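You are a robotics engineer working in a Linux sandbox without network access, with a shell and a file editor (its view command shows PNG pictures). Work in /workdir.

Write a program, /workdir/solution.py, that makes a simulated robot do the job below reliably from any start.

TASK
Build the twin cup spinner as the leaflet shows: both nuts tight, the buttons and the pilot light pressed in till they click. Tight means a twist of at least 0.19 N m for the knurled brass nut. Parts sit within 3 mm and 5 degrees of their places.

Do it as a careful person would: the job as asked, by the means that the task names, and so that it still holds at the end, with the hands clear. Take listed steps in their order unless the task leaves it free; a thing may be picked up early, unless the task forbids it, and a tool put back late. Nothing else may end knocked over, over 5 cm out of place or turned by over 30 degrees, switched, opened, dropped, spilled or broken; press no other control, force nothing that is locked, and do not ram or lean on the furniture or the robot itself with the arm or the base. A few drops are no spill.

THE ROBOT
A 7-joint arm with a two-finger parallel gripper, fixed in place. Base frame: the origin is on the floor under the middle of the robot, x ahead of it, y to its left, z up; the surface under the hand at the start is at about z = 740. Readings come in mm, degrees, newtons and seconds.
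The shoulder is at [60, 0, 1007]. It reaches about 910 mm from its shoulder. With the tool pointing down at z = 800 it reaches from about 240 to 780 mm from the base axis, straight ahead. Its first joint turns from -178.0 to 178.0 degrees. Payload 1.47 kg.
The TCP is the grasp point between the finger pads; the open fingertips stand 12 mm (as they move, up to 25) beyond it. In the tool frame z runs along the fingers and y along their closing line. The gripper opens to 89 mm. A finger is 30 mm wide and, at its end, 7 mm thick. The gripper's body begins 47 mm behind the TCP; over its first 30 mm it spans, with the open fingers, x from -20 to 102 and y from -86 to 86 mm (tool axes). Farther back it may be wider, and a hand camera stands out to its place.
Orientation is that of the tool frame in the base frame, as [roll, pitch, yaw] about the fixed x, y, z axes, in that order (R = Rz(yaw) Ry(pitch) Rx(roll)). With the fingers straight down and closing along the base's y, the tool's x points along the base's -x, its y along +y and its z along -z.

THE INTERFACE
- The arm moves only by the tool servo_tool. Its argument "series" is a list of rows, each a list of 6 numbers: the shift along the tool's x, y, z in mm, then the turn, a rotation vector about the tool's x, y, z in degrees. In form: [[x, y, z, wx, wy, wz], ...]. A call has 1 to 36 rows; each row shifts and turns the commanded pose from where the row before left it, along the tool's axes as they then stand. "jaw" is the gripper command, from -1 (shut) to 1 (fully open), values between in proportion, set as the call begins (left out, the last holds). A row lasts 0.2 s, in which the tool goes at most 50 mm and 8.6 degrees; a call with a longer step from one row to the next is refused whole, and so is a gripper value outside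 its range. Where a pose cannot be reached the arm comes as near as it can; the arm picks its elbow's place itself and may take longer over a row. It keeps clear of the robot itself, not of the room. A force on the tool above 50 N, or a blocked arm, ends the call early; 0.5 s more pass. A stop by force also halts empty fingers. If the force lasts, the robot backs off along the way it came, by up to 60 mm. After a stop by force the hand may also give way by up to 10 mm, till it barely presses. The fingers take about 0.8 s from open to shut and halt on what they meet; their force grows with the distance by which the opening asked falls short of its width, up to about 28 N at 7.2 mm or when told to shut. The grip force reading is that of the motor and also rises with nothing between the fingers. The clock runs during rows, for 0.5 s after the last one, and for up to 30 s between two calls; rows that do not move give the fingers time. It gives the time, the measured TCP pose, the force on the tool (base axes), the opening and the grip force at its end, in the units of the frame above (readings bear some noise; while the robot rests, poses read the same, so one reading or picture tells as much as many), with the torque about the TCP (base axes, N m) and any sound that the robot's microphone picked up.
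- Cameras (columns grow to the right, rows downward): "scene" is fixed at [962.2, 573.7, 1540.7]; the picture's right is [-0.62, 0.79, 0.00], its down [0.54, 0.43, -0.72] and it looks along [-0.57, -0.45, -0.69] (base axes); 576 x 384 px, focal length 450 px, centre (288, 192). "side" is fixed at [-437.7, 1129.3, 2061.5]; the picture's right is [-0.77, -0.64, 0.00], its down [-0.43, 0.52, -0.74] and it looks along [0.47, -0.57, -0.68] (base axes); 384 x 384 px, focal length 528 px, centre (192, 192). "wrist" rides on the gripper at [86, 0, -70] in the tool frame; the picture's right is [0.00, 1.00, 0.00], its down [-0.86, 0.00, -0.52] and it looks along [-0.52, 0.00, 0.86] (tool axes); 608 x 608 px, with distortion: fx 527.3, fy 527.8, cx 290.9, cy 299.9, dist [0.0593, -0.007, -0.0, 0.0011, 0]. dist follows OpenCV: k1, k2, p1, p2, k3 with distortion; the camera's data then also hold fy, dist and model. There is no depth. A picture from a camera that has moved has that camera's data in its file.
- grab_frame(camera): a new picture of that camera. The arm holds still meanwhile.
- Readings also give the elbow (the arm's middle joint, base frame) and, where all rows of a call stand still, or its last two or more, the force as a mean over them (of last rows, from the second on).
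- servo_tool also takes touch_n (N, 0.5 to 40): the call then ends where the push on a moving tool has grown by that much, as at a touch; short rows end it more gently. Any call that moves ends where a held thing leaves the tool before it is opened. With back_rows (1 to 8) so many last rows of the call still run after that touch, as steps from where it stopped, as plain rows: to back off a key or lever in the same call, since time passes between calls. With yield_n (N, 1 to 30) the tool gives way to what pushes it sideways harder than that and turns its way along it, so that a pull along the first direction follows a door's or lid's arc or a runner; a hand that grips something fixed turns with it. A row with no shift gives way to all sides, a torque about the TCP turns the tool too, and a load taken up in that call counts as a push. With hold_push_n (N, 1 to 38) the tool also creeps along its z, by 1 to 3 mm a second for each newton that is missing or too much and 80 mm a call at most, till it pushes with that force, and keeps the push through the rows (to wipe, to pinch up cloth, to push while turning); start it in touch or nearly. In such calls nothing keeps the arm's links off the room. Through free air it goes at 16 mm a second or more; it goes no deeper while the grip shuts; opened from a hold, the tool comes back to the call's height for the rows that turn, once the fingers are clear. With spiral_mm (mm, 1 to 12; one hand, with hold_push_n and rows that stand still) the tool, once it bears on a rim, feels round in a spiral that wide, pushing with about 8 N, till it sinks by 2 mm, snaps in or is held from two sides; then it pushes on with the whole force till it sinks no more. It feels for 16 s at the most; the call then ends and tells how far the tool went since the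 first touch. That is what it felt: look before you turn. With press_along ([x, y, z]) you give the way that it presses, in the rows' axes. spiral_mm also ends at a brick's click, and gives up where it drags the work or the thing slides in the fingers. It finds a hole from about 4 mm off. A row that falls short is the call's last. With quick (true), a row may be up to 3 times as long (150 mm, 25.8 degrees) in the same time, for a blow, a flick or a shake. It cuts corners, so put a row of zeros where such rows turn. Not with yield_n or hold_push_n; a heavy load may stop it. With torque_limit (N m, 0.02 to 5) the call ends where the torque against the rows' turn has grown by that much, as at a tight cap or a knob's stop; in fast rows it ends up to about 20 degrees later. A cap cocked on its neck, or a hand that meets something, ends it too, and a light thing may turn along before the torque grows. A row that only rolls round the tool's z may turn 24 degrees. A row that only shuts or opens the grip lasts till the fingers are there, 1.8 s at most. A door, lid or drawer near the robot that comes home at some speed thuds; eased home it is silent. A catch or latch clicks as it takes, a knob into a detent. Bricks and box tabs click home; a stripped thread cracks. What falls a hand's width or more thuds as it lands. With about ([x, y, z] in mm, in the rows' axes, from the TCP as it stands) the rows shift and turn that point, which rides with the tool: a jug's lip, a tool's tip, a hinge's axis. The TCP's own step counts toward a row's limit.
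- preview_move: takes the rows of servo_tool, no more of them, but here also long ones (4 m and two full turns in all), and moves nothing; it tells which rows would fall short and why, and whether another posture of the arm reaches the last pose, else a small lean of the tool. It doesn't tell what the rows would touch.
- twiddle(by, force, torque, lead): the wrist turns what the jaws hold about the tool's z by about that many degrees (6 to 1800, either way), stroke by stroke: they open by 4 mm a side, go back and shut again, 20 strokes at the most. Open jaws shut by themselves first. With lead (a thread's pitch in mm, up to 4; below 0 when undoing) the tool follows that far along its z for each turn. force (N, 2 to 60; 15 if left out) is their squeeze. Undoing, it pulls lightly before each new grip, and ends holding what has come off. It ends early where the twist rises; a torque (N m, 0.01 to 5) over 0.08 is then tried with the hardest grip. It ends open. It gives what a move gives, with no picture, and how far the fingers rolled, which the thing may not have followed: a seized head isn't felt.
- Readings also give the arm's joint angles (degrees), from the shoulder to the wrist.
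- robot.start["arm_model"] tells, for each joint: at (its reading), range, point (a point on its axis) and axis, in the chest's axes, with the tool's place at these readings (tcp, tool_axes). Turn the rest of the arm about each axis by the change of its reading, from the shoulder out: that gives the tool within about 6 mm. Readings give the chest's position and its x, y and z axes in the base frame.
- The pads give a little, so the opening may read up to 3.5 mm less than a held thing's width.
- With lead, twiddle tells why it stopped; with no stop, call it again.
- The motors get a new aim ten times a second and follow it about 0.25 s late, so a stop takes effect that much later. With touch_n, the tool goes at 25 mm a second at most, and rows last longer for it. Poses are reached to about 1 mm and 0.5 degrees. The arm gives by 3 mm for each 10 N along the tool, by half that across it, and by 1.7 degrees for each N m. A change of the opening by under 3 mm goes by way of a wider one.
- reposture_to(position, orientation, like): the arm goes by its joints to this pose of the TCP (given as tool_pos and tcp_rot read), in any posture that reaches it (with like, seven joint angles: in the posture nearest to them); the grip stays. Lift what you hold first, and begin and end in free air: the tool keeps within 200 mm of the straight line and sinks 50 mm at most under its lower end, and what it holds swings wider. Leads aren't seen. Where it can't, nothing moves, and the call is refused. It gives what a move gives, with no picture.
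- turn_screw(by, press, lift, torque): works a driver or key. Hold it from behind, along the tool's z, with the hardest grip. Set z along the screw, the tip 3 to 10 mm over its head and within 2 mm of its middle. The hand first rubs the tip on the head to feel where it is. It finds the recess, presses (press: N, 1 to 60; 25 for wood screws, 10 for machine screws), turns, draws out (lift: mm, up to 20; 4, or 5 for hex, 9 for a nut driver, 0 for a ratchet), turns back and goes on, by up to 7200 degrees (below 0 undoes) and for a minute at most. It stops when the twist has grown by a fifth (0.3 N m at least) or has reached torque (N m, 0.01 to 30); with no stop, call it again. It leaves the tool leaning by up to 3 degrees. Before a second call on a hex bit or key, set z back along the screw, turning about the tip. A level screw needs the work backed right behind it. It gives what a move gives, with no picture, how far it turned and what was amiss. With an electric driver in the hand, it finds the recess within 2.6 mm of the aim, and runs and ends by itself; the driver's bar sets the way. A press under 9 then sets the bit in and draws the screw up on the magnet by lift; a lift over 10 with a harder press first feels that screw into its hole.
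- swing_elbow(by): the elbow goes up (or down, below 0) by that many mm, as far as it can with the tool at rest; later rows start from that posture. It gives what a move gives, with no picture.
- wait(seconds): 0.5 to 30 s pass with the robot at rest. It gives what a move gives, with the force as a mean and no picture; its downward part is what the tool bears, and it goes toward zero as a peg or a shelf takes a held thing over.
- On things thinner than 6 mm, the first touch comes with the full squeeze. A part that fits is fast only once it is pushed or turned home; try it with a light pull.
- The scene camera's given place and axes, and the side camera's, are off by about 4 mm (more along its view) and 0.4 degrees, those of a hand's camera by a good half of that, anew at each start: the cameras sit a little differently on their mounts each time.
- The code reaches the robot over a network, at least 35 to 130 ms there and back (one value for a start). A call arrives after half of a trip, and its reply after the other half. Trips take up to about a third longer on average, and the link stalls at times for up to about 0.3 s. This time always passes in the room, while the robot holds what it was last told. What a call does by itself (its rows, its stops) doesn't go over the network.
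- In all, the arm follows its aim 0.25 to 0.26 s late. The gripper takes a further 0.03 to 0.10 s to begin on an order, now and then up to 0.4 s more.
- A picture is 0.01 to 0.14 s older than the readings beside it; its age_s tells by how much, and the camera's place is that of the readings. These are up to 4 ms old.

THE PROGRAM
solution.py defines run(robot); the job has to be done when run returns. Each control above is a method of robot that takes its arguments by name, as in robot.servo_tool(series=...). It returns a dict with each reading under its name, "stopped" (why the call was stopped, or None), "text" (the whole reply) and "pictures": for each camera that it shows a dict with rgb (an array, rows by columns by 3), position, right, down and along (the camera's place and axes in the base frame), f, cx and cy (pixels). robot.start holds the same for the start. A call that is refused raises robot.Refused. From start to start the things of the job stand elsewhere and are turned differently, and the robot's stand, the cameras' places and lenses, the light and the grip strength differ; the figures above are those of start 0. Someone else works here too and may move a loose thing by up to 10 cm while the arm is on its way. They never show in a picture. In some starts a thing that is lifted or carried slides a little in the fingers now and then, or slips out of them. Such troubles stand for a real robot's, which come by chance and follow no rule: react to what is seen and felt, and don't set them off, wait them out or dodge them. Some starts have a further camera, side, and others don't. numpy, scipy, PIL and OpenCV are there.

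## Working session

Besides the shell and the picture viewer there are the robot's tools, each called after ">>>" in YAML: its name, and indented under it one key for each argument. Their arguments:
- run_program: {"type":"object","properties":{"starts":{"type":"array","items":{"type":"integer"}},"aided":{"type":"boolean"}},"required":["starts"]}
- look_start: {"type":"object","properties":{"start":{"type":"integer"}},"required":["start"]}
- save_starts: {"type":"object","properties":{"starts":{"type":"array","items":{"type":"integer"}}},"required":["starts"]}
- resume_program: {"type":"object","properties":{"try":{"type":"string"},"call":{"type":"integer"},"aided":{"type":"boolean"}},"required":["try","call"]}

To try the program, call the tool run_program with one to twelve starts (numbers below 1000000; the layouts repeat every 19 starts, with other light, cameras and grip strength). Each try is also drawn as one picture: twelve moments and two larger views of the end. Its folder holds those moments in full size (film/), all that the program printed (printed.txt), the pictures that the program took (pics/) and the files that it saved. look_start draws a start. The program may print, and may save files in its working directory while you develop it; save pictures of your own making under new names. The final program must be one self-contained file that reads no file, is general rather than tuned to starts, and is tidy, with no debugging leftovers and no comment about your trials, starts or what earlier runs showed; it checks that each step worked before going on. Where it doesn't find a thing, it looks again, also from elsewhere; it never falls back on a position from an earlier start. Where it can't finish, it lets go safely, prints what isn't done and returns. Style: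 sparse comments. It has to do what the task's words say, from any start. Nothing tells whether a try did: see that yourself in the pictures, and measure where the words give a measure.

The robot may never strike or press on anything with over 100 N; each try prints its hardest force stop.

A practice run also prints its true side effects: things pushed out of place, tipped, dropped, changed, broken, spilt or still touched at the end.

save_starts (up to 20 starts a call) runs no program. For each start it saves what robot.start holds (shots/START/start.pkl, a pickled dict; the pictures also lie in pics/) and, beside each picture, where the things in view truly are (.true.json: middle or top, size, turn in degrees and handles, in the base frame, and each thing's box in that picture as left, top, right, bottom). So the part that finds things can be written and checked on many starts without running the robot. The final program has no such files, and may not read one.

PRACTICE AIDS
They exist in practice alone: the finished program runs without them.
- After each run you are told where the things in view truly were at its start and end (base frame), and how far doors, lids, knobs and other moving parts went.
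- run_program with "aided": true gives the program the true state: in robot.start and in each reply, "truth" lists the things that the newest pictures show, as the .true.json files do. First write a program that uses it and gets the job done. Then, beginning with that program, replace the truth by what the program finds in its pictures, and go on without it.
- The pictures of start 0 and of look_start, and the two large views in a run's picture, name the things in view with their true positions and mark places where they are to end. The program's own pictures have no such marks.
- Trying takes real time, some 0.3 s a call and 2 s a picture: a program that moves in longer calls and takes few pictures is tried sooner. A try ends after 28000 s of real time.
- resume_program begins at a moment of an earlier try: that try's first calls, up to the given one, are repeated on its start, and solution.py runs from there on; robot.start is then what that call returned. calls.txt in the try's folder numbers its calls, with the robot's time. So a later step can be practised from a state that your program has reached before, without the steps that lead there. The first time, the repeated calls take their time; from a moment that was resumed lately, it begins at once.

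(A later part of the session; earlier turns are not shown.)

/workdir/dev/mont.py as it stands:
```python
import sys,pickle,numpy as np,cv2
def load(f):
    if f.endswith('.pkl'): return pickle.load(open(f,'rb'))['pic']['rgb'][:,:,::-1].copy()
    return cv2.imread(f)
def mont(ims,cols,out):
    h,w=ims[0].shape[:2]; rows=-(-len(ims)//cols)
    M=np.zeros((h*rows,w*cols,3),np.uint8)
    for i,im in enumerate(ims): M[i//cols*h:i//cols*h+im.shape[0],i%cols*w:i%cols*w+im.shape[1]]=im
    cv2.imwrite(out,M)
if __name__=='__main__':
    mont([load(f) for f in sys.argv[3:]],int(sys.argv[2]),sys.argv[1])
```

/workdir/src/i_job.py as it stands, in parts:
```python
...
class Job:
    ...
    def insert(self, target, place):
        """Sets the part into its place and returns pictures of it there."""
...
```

View /tmp/ends.png

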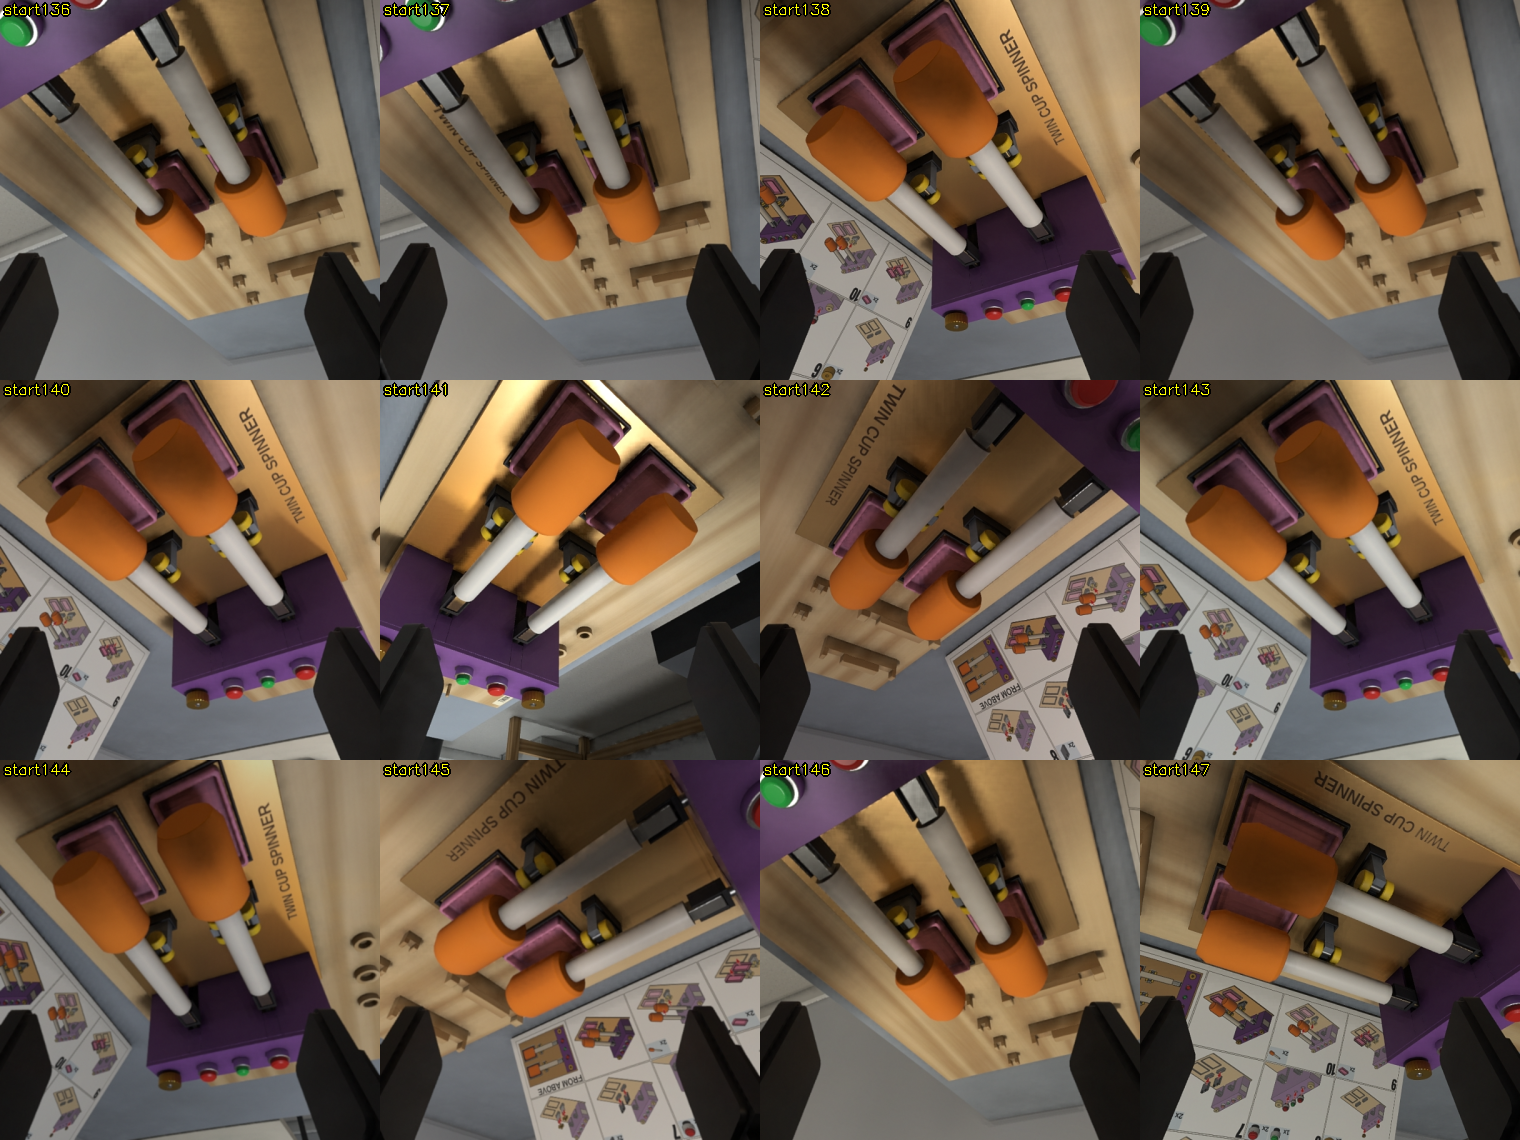

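```bash
cd /workdir && ls runs/030_start136 runs/030_start136/film && cat > /tmp/hood.py <<'E'
import sys,glob,cv2,numpy as np
sys.path.insert(0,'/workdir/dev')
from mont import mont
ims=[]
for d in sorted(glob.glob('/workdir/runs/030_*')):
    pics=sorted(glob.glob(d+'/pics/*_wrist.png'),key=lambda f:int(f.split('/')[-1].split('_')[0]))[-45:]
    best=None
    for f in pics:
        im=cv2.imread(f); a=im.astype(int); b,g,r=a.transpose(2,0,1)
        m=((g>1.6*r)&(g>60)&(g>1.2*b)).astype(np.uint8)
        n,l,st,c=cv2.connectedComponentsWithStats(m)
        if n<2: continue
        k=1+st[1:,4].argmax()
        if st[k,4]<60: continue
        size=np.sqrt(st[k,4]); x,y=c[k]
        sc=min(min(x,608-x,y,608-y)/size,11)+size/100
        if best is None or sc>best[0]: best=(sc,im,f)
    im=cv2.resize(best[1],(380,380),interpolation=cv2.INTER_AREA)
    s=d.split('_')[-1]+' '+best[2].split('/')[-1][:4]; cv2.putText(im,s,(3,14),0,0.5,(0,0,0),3); cv2.putText(im,s,(3,14),0,0.5,(0,255,255),1); ims.append(im)
mont(ims,4,'/tmp/hoods030.png')
E
python3 /tmp/hood.py
```

```text
runs/030_start136:
calls.txt
film
film.png
pics
printed.txt
solution.py

runs/030_start136/film:
00_0s.png
01_37s.png
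02_121s.png
03_173s.png
04_241s.png
05_341s.png
06_535s.png
07_859s.png
08_1099s.png
09_1285s.png
10_1588s.png
11_1852s.pngTraceback (most recent call last):
  File "/tmp/hood.py", line 18, in <module>
    im=cv2.resize(best[1],(380,380),interpolation=cv2.INTER_AREA)
                  ~~~~^^^
TypeError: 'NoneType' object is not subscriptable
```

View /tmp/hoods030.png

```text
The path /tmp/hoods030.png does not exist. Please provide a valid path.
```

```bash
cd /workdir && cat > /tmp/hood.py <<'E'
import sys,glob,cv2,numpy as np
sys.path.insert(0,'/workdir/dev')
from mont import mont
ims=[]
for d in sorted(glob.glob('/workdir/runs/030_*')):
    im=cv2.imread(sorted(glob.glob(d+'/film/*.png'))[-1]); b,g,r=im.astype(int).transpose(2,0,1)
    m=((r>1.25*g)&(b>1.4*g)&(b>r)&(b>40)).astype(np.uint8)
    n,l,st,c=cv2.connectedComponentsWithStats(m); k=1+st[1:,4].argmax()
    w=int(max(st[k,2],st[k,3])*2.2)
    print(d,im.shape,w)
    im=cv2.resize(cv2.getRectSubPix(im,(w,w),tuple(map(float,c[k]))),(380,380),interpolation=cv2.INTER_CUBIC)
    s=d.split('_')[-1]; cv2.putText(im,s,(3,14),0,0.5,(0,0,0),3); cv2.putText(im,s,(3,14),0,0.5,(0,255,255),1); ims.append(im)
mont(ims,4,'/tmp/hoods030.png')
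E
python3 /tmp/hood.py
```

```text
/workdir/runs/030_start136 (400, 640, 3) 151
/workdir/runs/030_start137 (400, 640, 3) 165
/workdir/runs/030_start138 (400, 640, 3) 138
/workdir/runs/030_start139 (400, 640, 3) 173
/workdir/runs/030_start140 (400, 640, 3) 136
/workdir/runs/030_start141 (400, 640, 3) 169
/workdir/runs/030_start142 (400, 640, 3) 176
/workdir/runs/030_start143 (400, 640, 3) 206
/workdir/runs/030_start144 (400, 640, 3) 132
/workdir/runs/030_start145 (400, 640, 3) 176
/workdir/runs/030_start146 (400, 640, 3) 151
/workdir/runs/030_start147 (400, 640, 3) 92
```

View /tmp/hoods030.png

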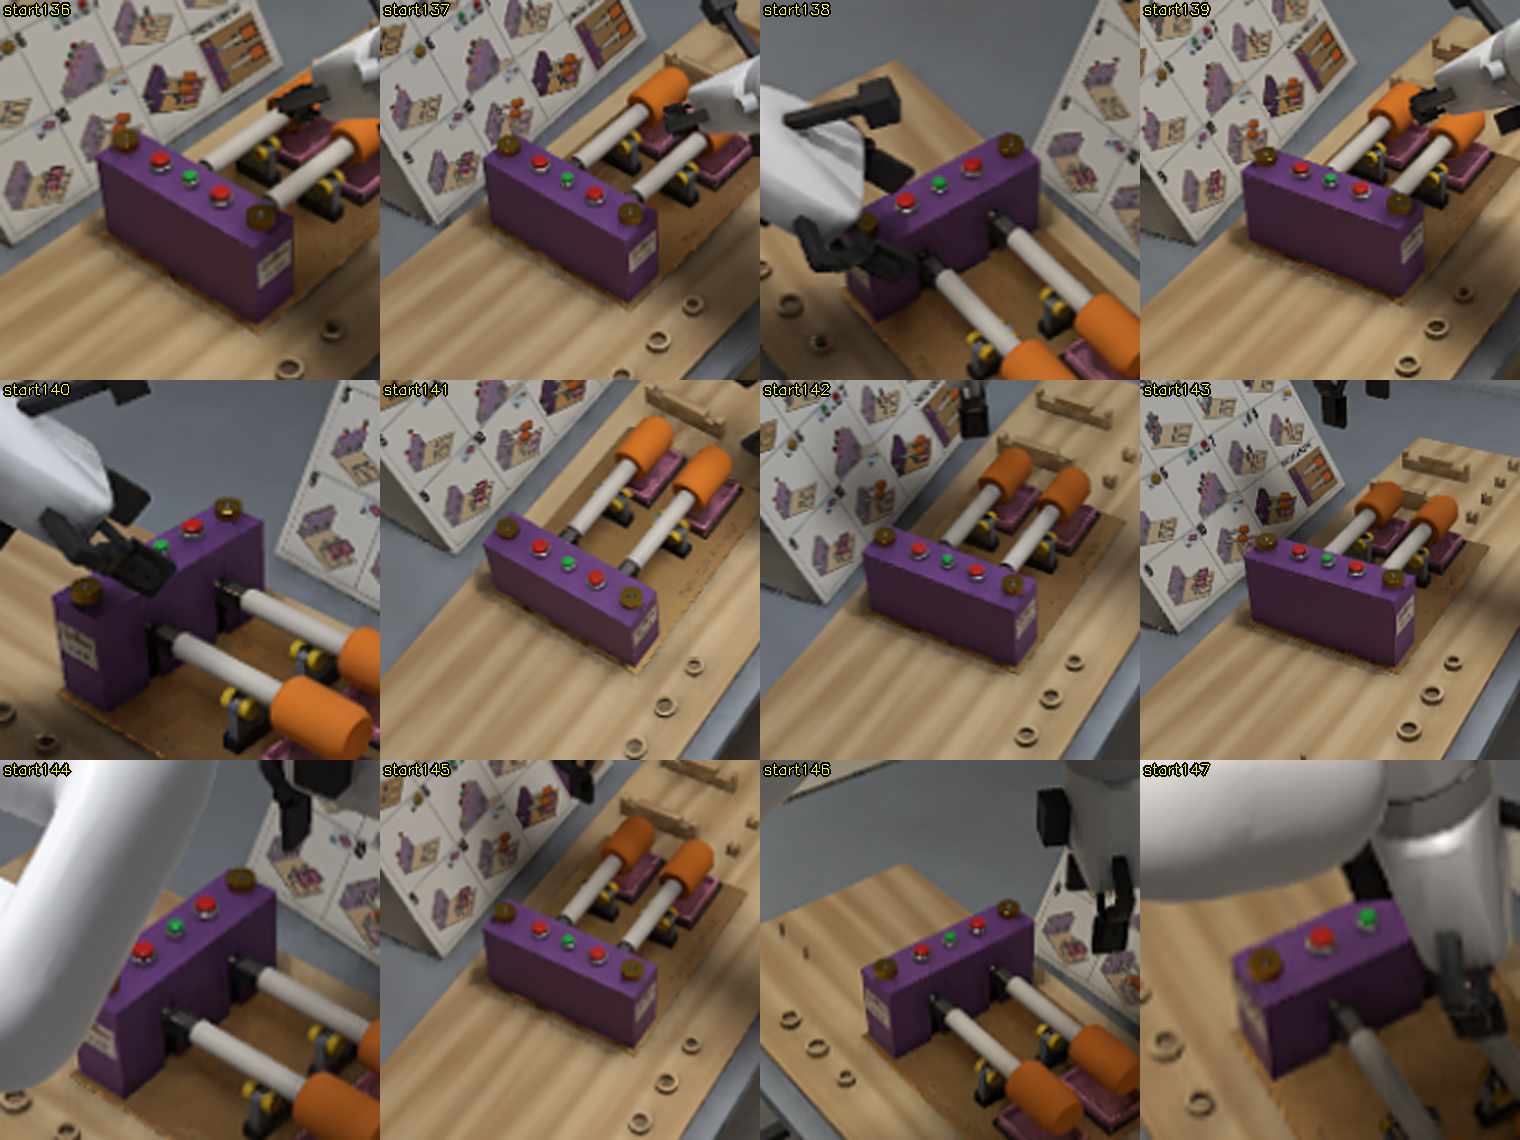

